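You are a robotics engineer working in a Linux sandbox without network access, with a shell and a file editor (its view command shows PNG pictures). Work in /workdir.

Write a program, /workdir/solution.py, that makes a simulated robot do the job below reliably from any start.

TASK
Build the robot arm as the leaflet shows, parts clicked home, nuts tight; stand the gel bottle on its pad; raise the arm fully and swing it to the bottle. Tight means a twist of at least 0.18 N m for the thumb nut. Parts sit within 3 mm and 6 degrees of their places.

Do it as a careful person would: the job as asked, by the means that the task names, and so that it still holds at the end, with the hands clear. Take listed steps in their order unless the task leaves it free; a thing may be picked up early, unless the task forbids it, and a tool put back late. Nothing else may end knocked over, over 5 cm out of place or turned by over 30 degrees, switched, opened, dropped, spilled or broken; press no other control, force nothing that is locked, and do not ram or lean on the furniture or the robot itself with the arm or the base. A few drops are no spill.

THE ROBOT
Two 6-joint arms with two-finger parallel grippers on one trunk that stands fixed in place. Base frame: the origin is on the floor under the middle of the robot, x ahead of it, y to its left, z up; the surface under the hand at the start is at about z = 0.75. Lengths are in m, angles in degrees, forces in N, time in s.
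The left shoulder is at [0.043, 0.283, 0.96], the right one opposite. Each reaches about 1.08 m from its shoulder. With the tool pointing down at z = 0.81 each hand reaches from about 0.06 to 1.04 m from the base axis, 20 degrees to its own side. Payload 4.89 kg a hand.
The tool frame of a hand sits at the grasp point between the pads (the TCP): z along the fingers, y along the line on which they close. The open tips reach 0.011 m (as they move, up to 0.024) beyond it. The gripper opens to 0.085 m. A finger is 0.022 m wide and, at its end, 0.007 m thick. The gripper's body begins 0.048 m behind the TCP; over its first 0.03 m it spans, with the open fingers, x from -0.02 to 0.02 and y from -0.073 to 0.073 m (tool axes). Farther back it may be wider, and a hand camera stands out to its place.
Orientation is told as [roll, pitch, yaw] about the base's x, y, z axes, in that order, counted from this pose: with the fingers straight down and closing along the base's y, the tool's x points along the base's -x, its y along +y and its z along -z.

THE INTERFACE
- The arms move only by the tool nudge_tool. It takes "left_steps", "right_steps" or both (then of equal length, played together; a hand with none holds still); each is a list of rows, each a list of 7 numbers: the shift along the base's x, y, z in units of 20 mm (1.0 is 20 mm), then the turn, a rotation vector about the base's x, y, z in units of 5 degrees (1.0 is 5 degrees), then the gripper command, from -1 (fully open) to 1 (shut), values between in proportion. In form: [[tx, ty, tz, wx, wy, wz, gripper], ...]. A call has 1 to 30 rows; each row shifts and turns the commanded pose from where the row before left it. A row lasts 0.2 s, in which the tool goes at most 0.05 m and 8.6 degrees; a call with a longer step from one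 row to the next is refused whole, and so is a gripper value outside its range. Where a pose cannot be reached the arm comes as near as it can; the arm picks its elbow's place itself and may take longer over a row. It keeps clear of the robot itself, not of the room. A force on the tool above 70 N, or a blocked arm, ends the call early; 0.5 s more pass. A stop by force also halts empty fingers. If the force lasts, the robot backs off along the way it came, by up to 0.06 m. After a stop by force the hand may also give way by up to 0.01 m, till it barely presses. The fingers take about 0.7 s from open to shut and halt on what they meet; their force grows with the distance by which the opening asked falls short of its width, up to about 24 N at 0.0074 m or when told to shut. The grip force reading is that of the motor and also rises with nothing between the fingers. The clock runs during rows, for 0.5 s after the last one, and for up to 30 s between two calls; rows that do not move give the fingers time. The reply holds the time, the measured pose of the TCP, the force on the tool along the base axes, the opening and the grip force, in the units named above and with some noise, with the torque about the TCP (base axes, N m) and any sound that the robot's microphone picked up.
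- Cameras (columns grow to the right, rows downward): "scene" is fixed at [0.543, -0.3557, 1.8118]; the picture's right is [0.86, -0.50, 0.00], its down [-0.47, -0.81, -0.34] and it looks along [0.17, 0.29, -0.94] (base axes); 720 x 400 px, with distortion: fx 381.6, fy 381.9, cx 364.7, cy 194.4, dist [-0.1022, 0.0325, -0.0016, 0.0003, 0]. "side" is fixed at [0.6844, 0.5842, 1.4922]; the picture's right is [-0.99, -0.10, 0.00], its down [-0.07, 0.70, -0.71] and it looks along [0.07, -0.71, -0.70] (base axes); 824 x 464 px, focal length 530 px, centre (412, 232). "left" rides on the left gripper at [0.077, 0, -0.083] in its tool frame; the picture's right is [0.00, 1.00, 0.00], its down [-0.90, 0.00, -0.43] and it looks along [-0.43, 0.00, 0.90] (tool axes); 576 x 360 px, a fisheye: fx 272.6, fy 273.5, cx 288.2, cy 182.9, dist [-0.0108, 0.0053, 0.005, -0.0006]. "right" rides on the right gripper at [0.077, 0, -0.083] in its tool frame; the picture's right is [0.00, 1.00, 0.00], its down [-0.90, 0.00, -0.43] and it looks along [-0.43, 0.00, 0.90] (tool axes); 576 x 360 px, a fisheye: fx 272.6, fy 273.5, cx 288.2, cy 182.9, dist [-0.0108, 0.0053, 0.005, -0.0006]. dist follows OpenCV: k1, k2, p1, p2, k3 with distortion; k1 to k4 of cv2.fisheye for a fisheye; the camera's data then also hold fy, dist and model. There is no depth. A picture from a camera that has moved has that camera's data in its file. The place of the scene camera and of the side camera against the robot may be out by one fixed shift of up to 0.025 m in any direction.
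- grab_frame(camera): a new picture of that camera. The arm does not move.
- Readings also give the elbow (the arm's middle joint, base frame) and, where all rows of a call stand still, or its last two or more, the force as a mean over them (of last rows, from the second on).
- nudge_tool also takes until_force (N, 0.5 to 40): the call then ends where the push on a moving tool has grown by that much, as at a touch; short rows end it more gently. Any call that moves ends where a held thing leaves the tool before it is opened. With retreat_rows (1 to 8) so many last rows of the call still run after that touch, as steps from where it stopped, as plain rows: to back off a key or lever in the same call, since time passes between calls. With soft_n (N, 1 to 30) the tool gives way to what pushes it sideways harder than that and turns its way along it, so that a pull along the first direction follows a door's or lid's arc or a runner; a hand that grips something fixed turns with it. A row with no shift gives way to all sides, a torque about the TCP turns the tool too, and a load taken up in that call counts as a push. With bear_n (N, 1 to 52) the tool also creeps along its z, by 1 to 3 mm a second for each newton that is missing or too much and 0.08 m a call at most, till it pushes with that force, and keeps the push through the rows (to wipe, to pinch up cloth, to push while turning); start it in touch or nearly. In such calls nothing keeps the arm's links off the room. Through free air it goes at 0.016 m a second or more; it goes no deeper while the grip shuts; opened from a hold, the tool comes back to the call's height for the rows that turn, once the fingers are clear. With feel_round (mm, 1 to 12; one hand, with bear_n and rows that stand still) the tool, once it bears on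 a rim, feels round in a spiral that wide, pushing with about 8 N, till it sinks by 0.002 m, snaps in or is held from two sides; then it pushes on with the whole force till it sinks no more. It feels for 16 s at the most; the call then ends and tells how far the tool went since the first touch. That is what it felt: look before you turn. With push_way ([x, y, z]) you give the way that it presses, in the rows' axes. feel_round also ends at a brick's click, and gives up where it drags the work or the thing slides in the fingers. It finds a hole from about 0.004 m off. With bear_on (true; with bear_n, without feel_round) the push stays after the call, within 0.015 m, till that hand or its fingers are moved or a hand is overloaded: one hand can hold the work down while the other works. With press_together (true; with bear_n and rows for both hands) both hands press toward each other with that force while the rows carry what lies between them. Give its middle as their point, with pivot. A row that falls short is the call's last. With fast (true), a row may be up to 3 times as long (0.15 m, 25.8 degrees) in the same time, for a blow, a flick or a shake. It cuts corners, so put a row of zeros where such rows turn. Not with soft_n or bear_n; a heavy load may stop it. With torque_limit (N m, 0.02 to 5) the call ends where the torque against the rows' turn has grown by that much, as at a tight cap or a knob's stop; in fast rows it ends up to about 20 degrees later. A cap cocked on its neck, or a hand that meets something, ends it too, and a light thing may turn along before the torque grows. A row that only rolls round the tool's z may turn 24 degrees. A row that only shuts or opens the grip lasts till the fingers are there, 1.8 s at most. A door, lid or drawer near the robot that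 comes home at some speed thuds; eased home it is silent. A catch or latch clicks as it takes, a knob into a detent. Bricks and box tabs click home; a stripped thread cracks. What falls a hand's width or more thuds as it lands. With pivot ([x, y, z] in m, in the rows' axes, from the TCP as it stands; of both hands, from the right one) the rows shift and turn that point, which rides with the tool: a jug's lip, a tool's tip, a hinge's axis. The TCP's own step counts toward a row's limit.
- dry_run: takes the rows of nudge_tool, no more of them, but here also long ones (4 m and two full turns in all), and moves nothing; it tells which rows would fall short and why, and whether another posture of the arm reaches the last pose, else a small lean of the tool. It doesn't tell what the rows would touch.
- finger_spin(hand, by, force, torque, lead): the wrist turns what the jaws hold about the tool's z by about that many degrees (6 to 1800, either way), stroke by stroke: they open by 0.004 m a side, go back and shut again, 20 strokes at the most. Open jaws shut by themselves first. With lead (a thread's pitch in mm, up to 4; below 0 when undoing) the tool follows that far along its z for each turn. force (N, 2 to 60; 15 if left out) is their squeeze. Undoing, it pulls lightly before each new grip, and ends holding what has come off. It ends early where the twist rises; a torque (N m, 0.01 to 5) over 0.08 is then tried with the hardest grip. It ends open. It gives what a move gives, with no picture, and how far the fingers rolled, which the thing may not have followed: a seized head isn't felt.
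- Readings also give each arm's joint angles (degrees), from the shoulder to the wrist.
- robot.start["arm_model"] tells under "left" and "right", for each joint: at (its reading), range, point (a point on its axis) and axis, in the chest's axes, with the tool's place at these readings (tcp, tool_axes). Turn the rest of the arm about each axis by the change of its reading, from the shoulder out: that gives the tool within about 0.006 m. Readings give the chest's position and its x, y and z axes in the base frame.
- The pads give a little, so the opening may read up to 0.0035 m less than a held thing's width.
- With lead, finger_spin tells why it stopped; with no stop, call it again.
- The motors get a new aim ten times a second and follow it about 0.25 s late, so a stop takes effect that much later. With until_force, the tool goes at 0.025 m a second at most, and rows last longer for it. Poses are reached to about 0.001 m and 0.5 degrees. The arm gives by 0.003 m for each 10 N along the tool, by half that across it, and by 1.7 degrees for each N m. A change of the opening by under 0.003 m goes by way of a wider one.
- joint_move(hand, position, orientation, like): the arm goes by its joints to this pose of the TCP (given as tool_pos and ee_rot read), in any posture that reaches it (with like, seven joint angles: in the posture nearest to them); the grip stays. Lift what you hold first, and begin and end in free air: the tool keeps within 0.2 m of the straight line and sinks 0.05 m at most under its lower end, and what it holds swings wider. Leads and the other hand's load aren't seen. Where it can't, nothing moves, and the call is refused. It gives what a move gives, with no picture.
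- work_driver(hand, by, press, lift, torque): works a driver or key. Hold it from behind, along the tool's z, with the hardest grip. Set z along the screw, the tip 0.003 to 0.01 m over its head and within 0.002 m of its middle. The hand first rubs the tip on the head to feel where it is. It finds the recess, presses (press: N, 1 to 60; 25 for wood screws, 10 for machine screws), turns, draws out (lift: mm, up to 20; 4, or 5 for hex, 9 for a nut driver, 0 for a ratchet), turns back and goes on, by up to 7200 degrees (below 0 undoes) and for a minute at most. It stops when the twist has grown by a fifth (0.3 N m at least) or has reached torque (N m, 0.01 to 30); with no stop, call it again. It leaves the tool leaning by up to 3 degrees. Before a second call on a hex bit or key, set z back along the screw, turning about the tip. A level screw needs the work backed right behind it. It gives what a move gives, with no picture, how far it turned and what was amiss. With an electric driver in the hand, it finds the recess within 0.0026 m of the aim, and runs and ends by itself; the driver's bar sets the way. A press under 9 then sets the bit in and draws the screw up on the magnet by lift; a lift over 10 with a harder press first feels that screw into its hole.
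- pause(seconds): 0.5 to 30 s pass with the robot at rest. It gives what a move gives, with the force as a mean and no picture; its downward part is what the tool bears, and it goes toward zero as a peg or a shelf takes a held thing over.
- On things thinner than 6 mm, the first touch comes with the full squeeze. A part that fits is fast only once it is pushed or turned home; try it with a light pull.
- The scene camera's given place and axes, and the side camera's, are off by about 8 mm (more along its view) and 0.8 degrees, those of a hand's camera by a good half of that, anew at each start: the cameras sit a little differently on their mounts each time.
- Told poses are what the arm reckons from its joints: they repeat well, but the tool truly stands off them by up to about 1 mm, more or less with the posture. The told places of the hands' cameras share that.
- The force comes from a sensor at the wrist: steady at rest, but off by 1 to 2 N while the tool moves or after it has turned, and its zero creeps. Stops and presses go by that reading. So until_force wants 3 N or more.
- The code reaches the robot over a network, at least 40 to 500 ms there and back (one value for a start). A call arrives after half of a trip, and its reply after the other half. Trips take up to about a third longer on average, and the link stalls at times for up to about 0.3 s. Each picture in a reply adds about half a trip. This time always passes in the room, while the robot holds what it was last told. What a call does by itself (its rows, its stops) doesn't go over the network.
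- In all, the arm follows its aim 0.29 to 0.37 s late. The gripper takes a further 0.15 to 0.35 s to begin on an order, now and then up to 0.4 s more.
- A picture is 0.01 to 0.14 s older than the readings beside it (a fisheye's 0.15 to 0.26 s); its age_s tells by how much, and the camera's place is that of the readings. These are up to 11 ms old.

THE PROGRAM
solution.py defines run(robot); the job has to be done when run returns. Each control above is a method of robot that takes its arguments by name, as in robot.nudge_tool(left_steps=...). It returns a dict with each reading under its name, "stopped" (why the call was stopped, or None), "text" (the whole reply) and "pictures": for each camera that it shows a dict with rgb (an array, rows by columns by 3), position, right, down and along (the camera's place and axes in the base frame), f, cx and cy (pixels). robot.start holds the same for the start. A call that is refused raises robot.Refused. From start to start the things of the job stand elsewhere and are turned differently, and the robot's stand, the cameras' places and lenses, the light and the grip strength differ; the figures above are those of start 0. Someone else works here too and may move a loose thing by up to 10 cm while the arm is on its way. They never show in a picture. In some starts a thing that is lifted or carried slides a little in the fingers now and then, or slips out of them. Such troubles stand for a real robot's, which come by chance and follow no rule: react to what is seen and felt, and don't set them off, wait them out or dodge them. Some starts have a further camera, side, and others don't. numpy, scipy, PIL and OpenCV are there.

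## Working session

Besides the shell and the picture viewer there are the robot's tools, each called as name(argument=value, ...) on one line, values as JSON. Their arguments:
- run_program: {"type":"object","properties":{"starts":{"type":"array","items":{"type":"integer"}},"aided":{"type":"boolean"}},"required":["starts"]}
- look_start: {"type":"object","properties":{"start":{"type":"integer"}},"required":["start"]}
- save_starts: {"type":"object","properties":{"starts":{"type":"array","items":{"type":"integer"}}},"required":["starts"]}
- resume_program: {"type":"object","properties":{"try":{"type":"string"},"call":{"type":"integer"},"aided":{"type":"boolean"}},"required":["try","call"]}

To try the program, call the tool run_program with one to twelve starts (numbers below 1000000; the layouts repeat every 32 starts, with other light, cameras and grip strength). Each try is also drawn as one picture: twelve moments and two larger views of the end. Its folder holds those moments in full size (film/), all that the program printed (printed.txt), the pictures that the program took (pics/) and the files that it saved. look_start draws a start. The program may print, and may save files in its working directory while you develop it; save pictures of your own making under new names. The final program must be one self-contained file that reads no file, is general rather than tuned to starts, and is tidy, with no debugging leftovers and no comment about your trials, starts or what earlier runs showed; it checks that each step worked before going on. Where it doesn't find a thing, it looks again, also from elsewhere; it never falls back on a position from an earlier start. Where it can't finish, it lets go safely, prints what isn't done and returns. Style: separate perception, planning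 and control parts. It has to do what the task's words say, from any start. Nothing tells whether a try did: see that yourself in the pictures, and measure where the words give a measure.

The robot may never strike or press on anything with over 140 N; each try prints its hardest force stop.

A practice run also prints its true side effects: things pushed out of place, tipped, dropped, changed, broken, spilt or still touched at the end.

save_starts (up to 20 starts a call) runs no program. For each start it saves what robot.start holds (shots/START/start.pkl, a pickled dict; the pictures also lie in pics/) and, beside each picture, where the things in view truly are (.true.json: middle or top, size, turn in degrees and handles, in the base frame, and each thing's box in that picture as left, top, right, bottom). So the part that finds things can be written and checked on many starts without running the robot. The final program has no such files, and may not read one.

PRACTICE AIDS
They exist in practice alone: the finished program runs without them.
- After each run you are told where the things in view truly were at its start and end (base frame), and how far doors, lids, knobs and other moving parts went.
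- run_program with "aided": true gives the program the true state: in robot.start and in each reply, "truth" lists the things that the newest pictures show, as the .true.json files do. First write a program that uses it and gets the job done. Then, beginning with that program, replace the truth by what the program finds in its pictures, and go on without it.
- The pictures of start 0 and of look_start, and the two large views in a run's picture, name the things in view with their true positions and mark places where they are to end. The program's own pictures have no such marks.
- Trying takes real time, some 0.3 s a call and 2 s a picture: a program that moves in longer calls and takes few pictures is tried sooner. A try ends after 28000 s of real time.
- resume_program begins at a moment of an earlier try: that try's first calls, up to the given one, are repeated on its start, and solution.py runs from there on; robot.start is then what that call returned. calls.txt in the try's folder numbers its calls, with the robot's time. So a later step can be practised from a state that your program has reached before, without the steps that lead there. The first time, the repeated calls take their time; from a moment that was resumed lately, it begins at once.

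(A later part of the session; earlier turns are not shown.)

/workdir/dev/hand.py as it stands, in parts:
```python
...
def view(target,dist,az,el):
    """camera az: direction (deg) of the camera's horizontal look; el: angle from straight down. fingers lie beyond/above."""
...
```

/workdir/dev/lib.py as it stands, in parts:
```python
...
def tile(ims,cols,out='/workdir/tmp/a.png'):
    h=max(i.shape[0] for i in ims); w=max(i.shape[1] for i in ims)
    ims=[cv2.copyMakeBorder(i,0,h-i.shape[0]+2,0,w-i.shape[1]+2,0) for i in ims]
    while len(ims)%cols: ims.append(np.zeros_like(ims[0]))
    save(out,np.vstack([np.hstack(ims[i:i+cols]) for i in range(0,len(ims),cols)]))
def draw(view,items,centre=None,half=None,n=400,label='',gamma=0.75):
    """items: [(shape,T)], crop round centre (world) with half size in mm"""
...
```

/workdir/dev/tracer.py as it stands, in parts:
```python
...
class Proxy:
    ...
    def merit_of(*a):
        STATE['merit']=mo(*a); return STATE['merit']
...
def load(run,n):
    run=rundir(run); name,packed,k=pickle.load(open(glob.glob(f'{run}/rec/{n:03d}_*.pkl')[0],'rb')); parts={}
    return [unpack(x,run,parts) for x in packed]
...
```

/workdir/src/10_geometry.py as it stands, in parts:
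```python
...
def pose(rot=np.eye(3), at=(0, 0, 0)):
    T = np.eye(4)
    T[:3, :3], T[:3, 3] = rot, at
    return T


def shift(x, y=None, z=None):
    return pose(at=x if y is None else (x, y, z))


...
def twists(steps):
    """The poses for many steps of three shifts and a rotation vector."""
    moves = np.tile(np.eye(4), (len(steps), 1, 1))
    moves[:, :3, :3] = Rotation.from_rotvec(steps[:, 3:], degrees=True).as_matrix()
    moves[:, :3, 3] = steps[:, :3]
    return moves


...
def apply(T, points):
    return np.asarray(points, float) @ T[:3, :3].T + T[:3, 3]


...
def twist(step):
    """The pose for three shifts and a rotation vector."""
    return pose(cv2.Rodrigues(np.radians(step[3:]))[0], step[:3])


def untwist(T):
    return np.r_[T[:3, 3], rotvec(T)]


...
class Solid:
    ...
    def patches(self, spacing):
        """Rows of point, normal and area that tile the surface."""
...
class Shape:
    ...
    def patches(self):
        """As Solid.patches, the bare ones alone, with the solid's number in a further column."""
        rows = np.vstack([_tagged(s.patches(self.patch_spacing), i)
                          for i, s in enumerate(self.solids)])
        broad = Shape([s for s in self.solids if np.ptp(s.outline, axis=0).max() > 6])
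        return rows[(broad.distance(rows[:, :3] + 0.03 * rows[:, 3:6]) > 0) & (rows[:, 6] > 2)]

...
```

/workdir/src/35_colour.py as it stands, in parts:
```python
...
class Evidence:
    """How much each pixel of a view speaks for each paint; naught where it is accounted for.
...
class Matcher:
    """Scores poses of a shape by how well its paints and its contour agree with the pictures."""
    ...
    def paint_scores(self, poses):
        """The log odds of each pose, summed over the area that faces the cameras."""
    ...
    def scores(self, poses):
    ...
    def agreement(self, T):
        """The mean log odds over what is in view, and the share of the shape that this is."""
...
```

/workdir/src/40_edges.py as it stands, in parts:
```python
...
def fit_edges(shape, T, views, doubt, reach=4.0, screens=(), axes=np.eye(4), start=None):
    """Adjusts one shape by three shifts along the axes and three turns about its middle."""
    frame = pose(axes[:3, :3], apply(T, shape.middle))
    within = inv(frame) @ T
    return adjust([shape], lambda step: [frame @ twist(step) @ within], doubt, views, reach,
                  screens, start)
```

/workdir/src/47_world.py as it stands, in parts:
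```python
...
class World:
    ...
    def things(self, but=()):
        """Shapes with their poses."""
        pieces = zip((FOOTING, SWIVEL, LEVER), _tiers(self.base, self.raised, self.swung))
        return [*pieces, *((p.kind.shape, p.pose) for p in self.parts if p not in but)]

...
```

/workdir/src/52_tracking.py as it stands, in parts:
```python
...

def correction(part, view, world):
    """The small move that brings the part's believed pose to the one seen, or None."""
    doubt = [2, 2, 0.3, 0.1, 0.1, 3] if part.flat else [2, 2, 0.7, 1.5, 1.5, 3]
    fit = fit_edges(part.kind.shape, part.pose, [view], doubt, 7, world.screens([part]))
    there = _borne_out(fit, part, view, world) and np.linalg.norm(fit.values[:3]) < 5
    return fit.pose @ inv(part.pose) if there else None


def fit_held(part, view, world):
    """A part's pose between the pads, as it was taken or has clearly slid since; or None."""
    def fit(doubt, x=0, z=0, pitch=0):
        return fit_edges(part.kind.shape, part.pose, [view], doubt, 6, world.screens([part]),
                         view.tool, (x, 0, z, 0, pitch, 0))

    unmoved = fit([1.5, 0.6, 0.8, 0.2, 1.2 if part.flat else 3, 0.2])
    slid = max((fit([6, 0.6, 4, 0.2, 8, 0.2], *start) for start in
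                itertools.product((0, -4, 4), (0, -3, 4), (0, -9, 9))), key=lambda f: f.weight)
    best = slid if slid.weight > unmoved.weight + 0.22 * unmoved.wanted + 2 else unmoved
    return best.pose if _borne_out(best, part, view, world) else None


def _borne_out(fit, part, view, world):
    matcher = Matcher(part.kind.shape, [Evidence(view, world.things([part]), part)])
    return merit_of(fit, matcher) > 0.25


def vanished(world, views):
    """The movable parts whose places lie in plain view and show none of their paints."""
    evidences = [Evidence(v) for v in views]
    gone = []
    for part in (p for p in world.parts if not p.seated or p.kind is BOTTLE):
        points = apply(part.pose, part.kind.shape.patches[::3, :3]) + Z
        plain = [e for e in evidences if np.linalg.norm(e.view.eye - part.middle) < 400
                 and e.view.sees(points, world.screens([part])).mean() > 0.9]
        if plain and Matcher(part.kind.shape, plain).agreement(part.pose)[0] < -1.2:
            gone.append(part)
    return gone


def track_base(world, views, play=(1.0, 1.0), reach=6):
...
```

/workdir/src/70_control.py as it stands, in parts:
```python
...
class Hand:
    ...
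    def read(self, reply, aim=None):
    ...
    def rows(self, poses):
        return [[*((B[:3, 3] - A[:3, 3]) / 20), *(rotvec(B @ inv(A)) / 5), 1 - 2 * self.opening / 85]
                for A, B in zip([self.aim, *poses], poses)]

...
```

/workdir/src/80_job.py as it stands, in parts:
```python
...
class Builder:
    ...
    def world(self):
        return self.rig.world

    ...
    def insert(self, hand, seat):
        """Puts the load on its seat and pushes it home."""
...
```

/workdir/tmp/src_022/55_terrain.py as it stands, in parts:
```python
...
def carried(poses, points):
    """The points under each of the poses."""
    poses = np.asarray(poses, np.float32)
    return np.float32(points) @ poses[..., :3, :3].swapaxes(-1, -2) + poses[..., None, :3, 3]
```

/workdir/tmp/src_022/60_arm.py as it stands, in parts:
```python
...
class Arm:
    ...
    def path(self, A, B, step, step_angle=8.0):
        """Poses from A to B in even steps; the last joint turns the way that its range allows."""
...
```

```bash
cd /workdir; export OMP_NUM_THREADS=1; python - <<'EOF'
s=open('src/52_tracking.py').read()
old=s[s.index('def correction'):s.index('def vanished')]
new='''def correction(part, view, world):
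    """The small move that brings the part's believed pose to the one seen, or None."""
    doubt = [2, 2, 0.3, 0.1, 0.1, 3] if part.flat else [2, 2, 0.7, 1.5, 1.5, 3]
    fit = fit_edges(part.kind.shape, part.pose, [view], doubt, 7, world.screens([part]))
    matcher = Matcher(part.kind.shape, [Evidence(view, world.things([part]), part)])
    there = merit_of(fit, matcher) > 0.25 and np.linalg.norm(fit.values[:3]) < 5
    return fit.pose @ inv(part.pose) if there else None


def fit_held(part, view, world):
    """A part's pose between the pads, as it was taken or has clearly slid since; or None."""
    shape, screens = part.kind.shape, world.screens([part])
    matcher = Matcher(shape, [Evidence(view, world.things([part]), part)])

    def fit(T, doubt):
        return fit_edges(shape, T, [view], doubt, 6, screens, view.tool)

    def worth(fit):
        return fit.weight + 0.02 * matcher.paint_scores([fit.pose])[0]

    unmoved = fit(part.pose, [1.5, 0.6, 0.8, 0.2, 1.2 if part.flat else 3, 0.2])
    poses = view.tool @ _slides(shape, inv(view.tool) @ part.pose)
    likeliest = poses[np.argsort(-matcher.scores(poses))[:12]]
    slid = max((fit(T, [4, 0.6, 4, 0.2, 8, 0.2]) for T in likeliest), key=worth)
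    DEBUG.update(u=unmoved,s=slid,wu=worth(unmoved),ws=worth(slid),au=matcher.agreement(unmoved.pose),as_=matcher.agreement(slid.pose))
    best = slid if worth(slid) > worth(unmoved) + 0.3 * unmoved.wanted + 4 else unmoved
    return best.pose if merit_of(best, matcher) > 0.1 else None

DEBUG={}
def _slides(shape, held):
    """The poses in the tool's frame to which a part can slide and turn without leaving the pads."""
    steps = [(x, 0, z, 0, pitch, 0) for x, z, pitch in
             itertools.product(range(-24, 25, 3), range(-9, 49, 3), range(-72, 73, 8))]
    poses = shift(0, 0, 18) @ twists(np.array(steps, float)) @ shift(0, 0, -18) @ held
    x, _, z = np.moveaxis(carried(poses, shape.patches[::2, :3]), -1, 0)
    return poses[np.sum((np.abs(x) < 11) & (np.abs(z - 5) < 19), 1) > 1]


'''
open('src/52_tracking.py','w').write(s.replace(old,new))
EOF
cat > tmp/held2.py <<'EOF'
import sys; sys.path.insert(0,'/workdir/dev')
from tracer import *
rng=np.random.default_rng(0); rows=[]
for f in sorted(glob.glob('runs/02[2-9]*/rec/*_fit_held.pkl'))[int(sys.argv[1])::2]:
    name=f.split('/')[1]; n=int(f.split('/')[-1][:3]); p,v,w=load(name,n); t=time.time()
    T=fit_held(p,v,w); D=lib.DEBUG; c=p.kind.shape.corners
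    far=lambda A,B:min(np.abs(apply(A@S,c)-apply(B,c)).max() for S in p.kind.symmetries)
    row=dict(name=name,n=n,kind=p.kind.name,t=time.time()-t,su=D['u'].support,au=D['au'][0],wanted=D['u'].wanted,gain=D['ws']-D['wu'],far=far(D['s'].pose,D['u'].pose),none=T is None,tests=[])
    true=D['u'].pose
    for size in(4,10,25):
        st=np.r_[rng.uniform(-.5,.5)*size,0,size*rng.uniform(.6,1),0,rng.uniform(-1.6,1.6)*size,0]
        p.pose=v.tool@shift(0,0,18)@inv(twist(st))@shift(0,0,-18)@inv(v.tool)@true
        T=fit_held(p,v,w); row['tests'].append(dict(off=far(p.pose,true),gain=D['ws']-D['wu'],wanted=D['u'].wanted,serr=far(D['s'].pose,true),uerr=far(D['u'].pose,true),su=D['u'].support,au=D['au'][0],ss=D['s'].support,as_=D['as_'][0]))
    rows.append(row)
pickle.dump(rows,open(f'tmp/held{sys.argv[1]}.pkl','wb'))
EOF
cat > tmp/t.py <<'EOF'
import sys; sys.path.insert(0,'/workdir/dev')
from tracer import *
p,v,w=load('024_start34',146); t=time.time(); T=fit_held(p,v,w); D=lib.DEBUG; print(time.time()-t,D['wu'],D['ws'],D['au'],D['as_'],D['s'].support,D['u'].wanted,untwist(inv(v.tool)@D['s'].pose),untwist(inv(v.tool)@p.pose))
tile([draw(v,[(p.kind.shape,D['s'].pose)],D['s'].pose[:3,3],110,600)],1)
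EOF
python tmp/t.py; ls runs/02[2-9]*/rec/*_fit_held.pkl | wc -l
```

```text
0.606785774230957 -15.75395788493193 23.703159787473375 (np.float64(-1.6967949193084737), np.float32(0.29954255)) (np.float64(0.12601108111690798), np.float32(0.5143699)) 0.47392828466814735 97.27313894401087 [-35.023   0.218  52.684  -0.014 126.871   0.025] [  0.      0.     68.194   0.    180.      0.   ]
296
```

View /workdir/tmp/a.png

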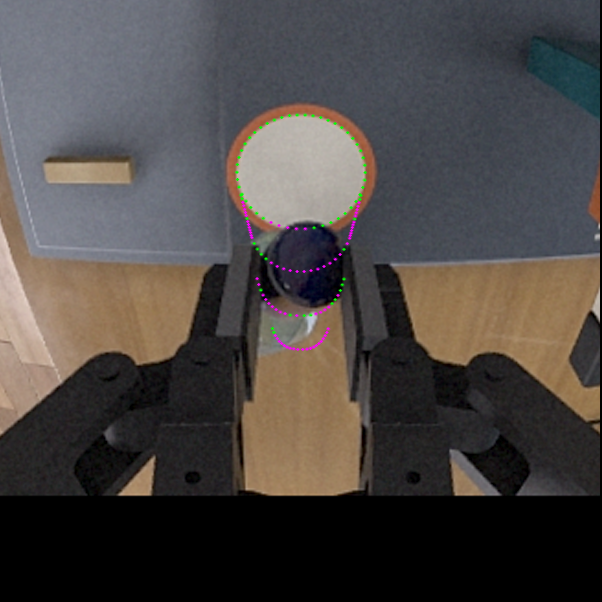

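```bash
cd /workdir; cp solution.py tmp/wrapper.py; cat > solution.py <<'EOF'
def run(robot):
    print(robot.start['text'][:900])
EOF
sed -n 304,313p runs/024_start34/calls.txt
```

```text
304 1022.5 s nudge_tool
305 1025.1 s nudge_tool
306 1027.0 s nudge_tool
307 1028.3 s nudge_tool
308 1033.4 s nudge_tool
309 1033.5 s grab_frame
310 1039.0 s nudge_tool
311 1040.7 s nudge_tool
312 1041.9 s nudge_tool
313 1043.8 s nudge_tool
```

resume_program(try="024_start34", call=308)

```text
start 34: the program ran to its end; ended at 1033 s after 0 calls; force stops 0; side effects: gel bottle disc was changed; gel bottle/cap is still touched; gel bottle disc is still touched; picture: runs/025_start34/film.png
truly, at the start (base frame, m): arm base middle [0.711, -0.198, 0.796], turned -91.0 degrees; teal forearm middle [0.537, -0.256, 0.774], turned -59.0 degrees; hand gel bottle middle [0.563, -0.427, 0.794], turned -145.0 degrees; blue cell middle [0.689, 0.08, 0.769], turned 175.0 degrees; blue cell middle [0.561, 0.039, 0.769], turned -91.0 degrees; battery cover middle [0.782, 0.086, 0.773], turned -91.0 degrees; orange shoulder motor middle [0.686, 0.165, 0.797], turned 64.0 degrees; brass counterweight middle [0.522, -0.046, 0.769], turned 61.0 degrees; thumb nut middle [0.637, 0.148, 0.767], turned -91.0 degrees; thumb nut middle [0.508, 0.051, 0.761], turned -146.0 degrees; cream wrist motor middle [0.54, 0.198, 0.774], turned 128.0 degrees; orange gripper block middle [0.705, 0.023, 0.77], turned 100.0 degrees; jaw middle [0.677, 0.246, 0.756], turned 169.0 degrees; jaw middle [0.617, 0.076, 0.766], turned -88.0 degrees; blue press top middle [0.563, -0.427, 0.85], turned to 0.0 degrees (shut 0.0, open 20.0); gel bottle cap middle [0.563, -0.427, 0.836],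 turned -145.0 degrees
truly, at the end (base frame, m): arm base middle [0.711, -0.198, 0.796], turned -91.0 degrees; teal forearm middle [0.748, -0.221, 0.838], turned -90.0 degrees; hand gel bottle middle [0.632, -0.362, 0.8], turned 88.0 degrees; blue cell middle [0.647, -0.081, 0.786], turned -90.0 degrees; blue cell middle [0.646, -0.155, 0.785], turned -91.0 degrees; battery cover middle [0.647, -0.118, 0.786], turned -91.0 degrees; orange shoulder motor middle [0.789, -0.099, 0.82], turned 90.0 degrees; brass counterweight middle [0.75, -0.058, 0.837], turned 89.0 degrees; thumb nut middle [0.748, -0.207, 0.847], turned -158.0 degrees; thumb nut middle [0.748, -0.155, 0.847], turned -142.0 degrees; cream wrist motor middle [0.748, -0.247, 0.859], turned -91.0 degrees; orange gripper block middle [0.748, -0.289, 0.851], turned 90.0 degrees; jaw middle [0.726, -0.31, 0.86], turned -90.0 degrees; jaw middle [0.771, -0.31, 0.86], turned -90.0 degrees; blue press top middle [0.646, -0.321, 0.834], turned to 14.2 degrees (shut 0.0, open 20.0); gel bottle cap middle [0.643, -0.331, 0.825], turned 88.0 degrees
truly, parts that move: blue press top turns from 0 (shut) to 20 (open) degrees: 0 at the start, 0 to 14.2 on the way, 14.2 at the end; upper arm turns from 0 (shut) to 25 (open) degrees: -0 at the start, -0 to 0.1 on the way, -0 at the end; battery tester lid turns from 0 (shut) to 125 (open) degrees: -0 at the start, -0 to -0 on the way, -0 at the end; test button slides from 0 (shut) to 2 (open) mm: -0 at the start, -0 to -0 on the way, -0 at the end; arm turntable turns from 0 (shut) to 24 (open) degrees: -0 at the start, -0 to 0.6 on the way, 0.2 at the end
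clock: 1033.4
left_tool_pos: [0.4301, 0.559, 1.1196]
left_ee_rot: [0.3, 0.0, 0.0]
left_ft_force: [0.2, 0.4, 0.0]
left_mean force: [0.33, 0.41, 0.02]
left_wrist_torque: [-0.06, 0.03, 0.0]
left_finger_gap: 0.0349
left_finger_force: 0.2
left_joint angles: [-40.3, -16.4, 0.0, 107.4, 91.1, 90.2, -40.3]
left_elbow: [-0.027, 0.337, 1.3678]
right_tool_pos: [0.644, -0.3267, 0.8531]
right_ee_rot: [0.3, -0.3, -90.4]
right_ft_force: [3.1, -0.4, 2.7]
right_mean force: [3.14, -0.54, 3.34]
right_wrist_torque: [-0.1, 0.5, 0.05]
right_finger_gap: 0.0237
right_finger_force: 39.0
right_joint angles: [-3.9, 24.3, 0.0, 105.8, 130.5, 90.3, 86.5]
right_elbow: [0.2351, -0.425, 1.3472]
right joints allow a turn about the tool's z of: [80.0, -260.0]
chest position: [0.0001, 0.0001, 0.96]
chest axes: [[1.0, 0.0, 0.0], [0.0, 1.0, 0.0], [0.0, 0.0, 1.0]]
```

```bash
cd /workdir; cat solution.py; ls runs | tail -3; grep -n DEBUG src/*.py
```

```text
def run(robot):
    print(robot.start['text'][:900])
024_start41
024_start45
025_start34
src/52_tracking.py:47:    DEBUG.update(u=unmoved,s=slid,wu=worth(unmoved),ws=worth(slid),au=matcher.agreement(unmoved.pose),as_=matcher.agreement(slid.pose))
src/52_tracking.py:51:DEBUG={}
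```

View /workdir/runs/025_start34/film.png

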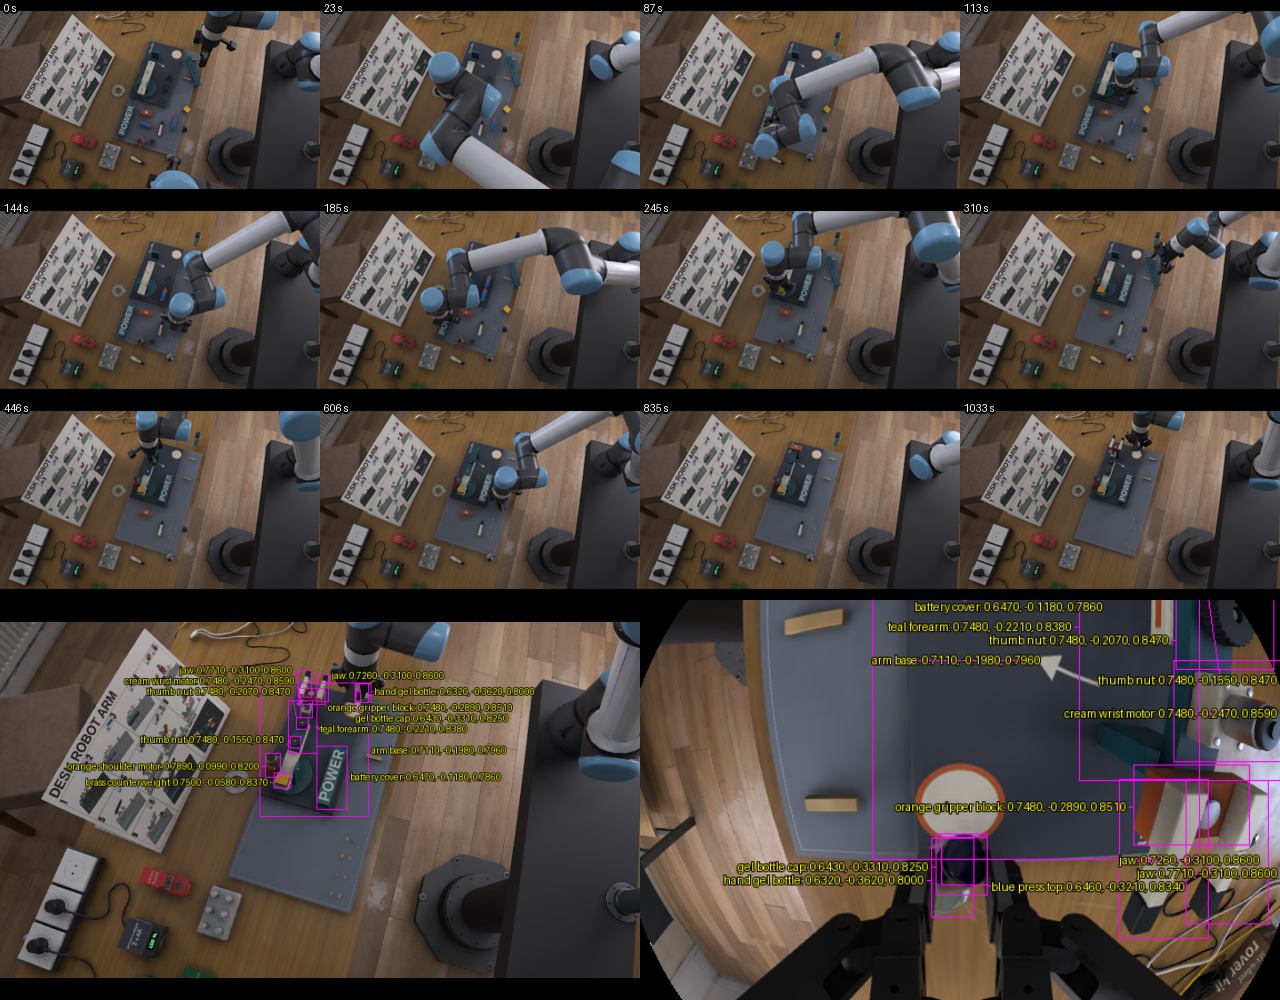

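```bash
cd /workdir; ls; wc -l src/*.py; df -h . | tail -1; ls runs | tail -30
```

```text
dev
pics
runs
shots
solution.py
src
start0
tmp
   255 src/10_geometry.py
   169 src/20_models.py
   145 src/25_kinds.py
    85 src/30_camera.py
   172 src/35_colour.py
   116 src/40_edges.py
    60 src/45_base.py
   220 src/47_world.py
    25 src/50_clutter.py
   123 src/52_tracking.py
    48 src/55_terrain.py
    91 src/60_arm.py
   224 src/62_grasps.py
    95 src/65_routes.py
   118 src/70_control.py
   139 src/75_rig.py
   269 src/80_job.py
  2354 total
/dev/vda        252G  4.2G   77G   6% /
016_start4
016_start5
016_start8
017_start7
018_start7
019_start7
020_start7
021_start21
021_start28
021_start4
021_start5
022_start0
022_start10
022_start21
022_start27
022_start31
022_start8
023_start14
023_start17
023_start19
023_start25
023_start27
023_start8
024_start33
024_start34
024_start35
024_start38
024_start41
024_start45
025_start34
```

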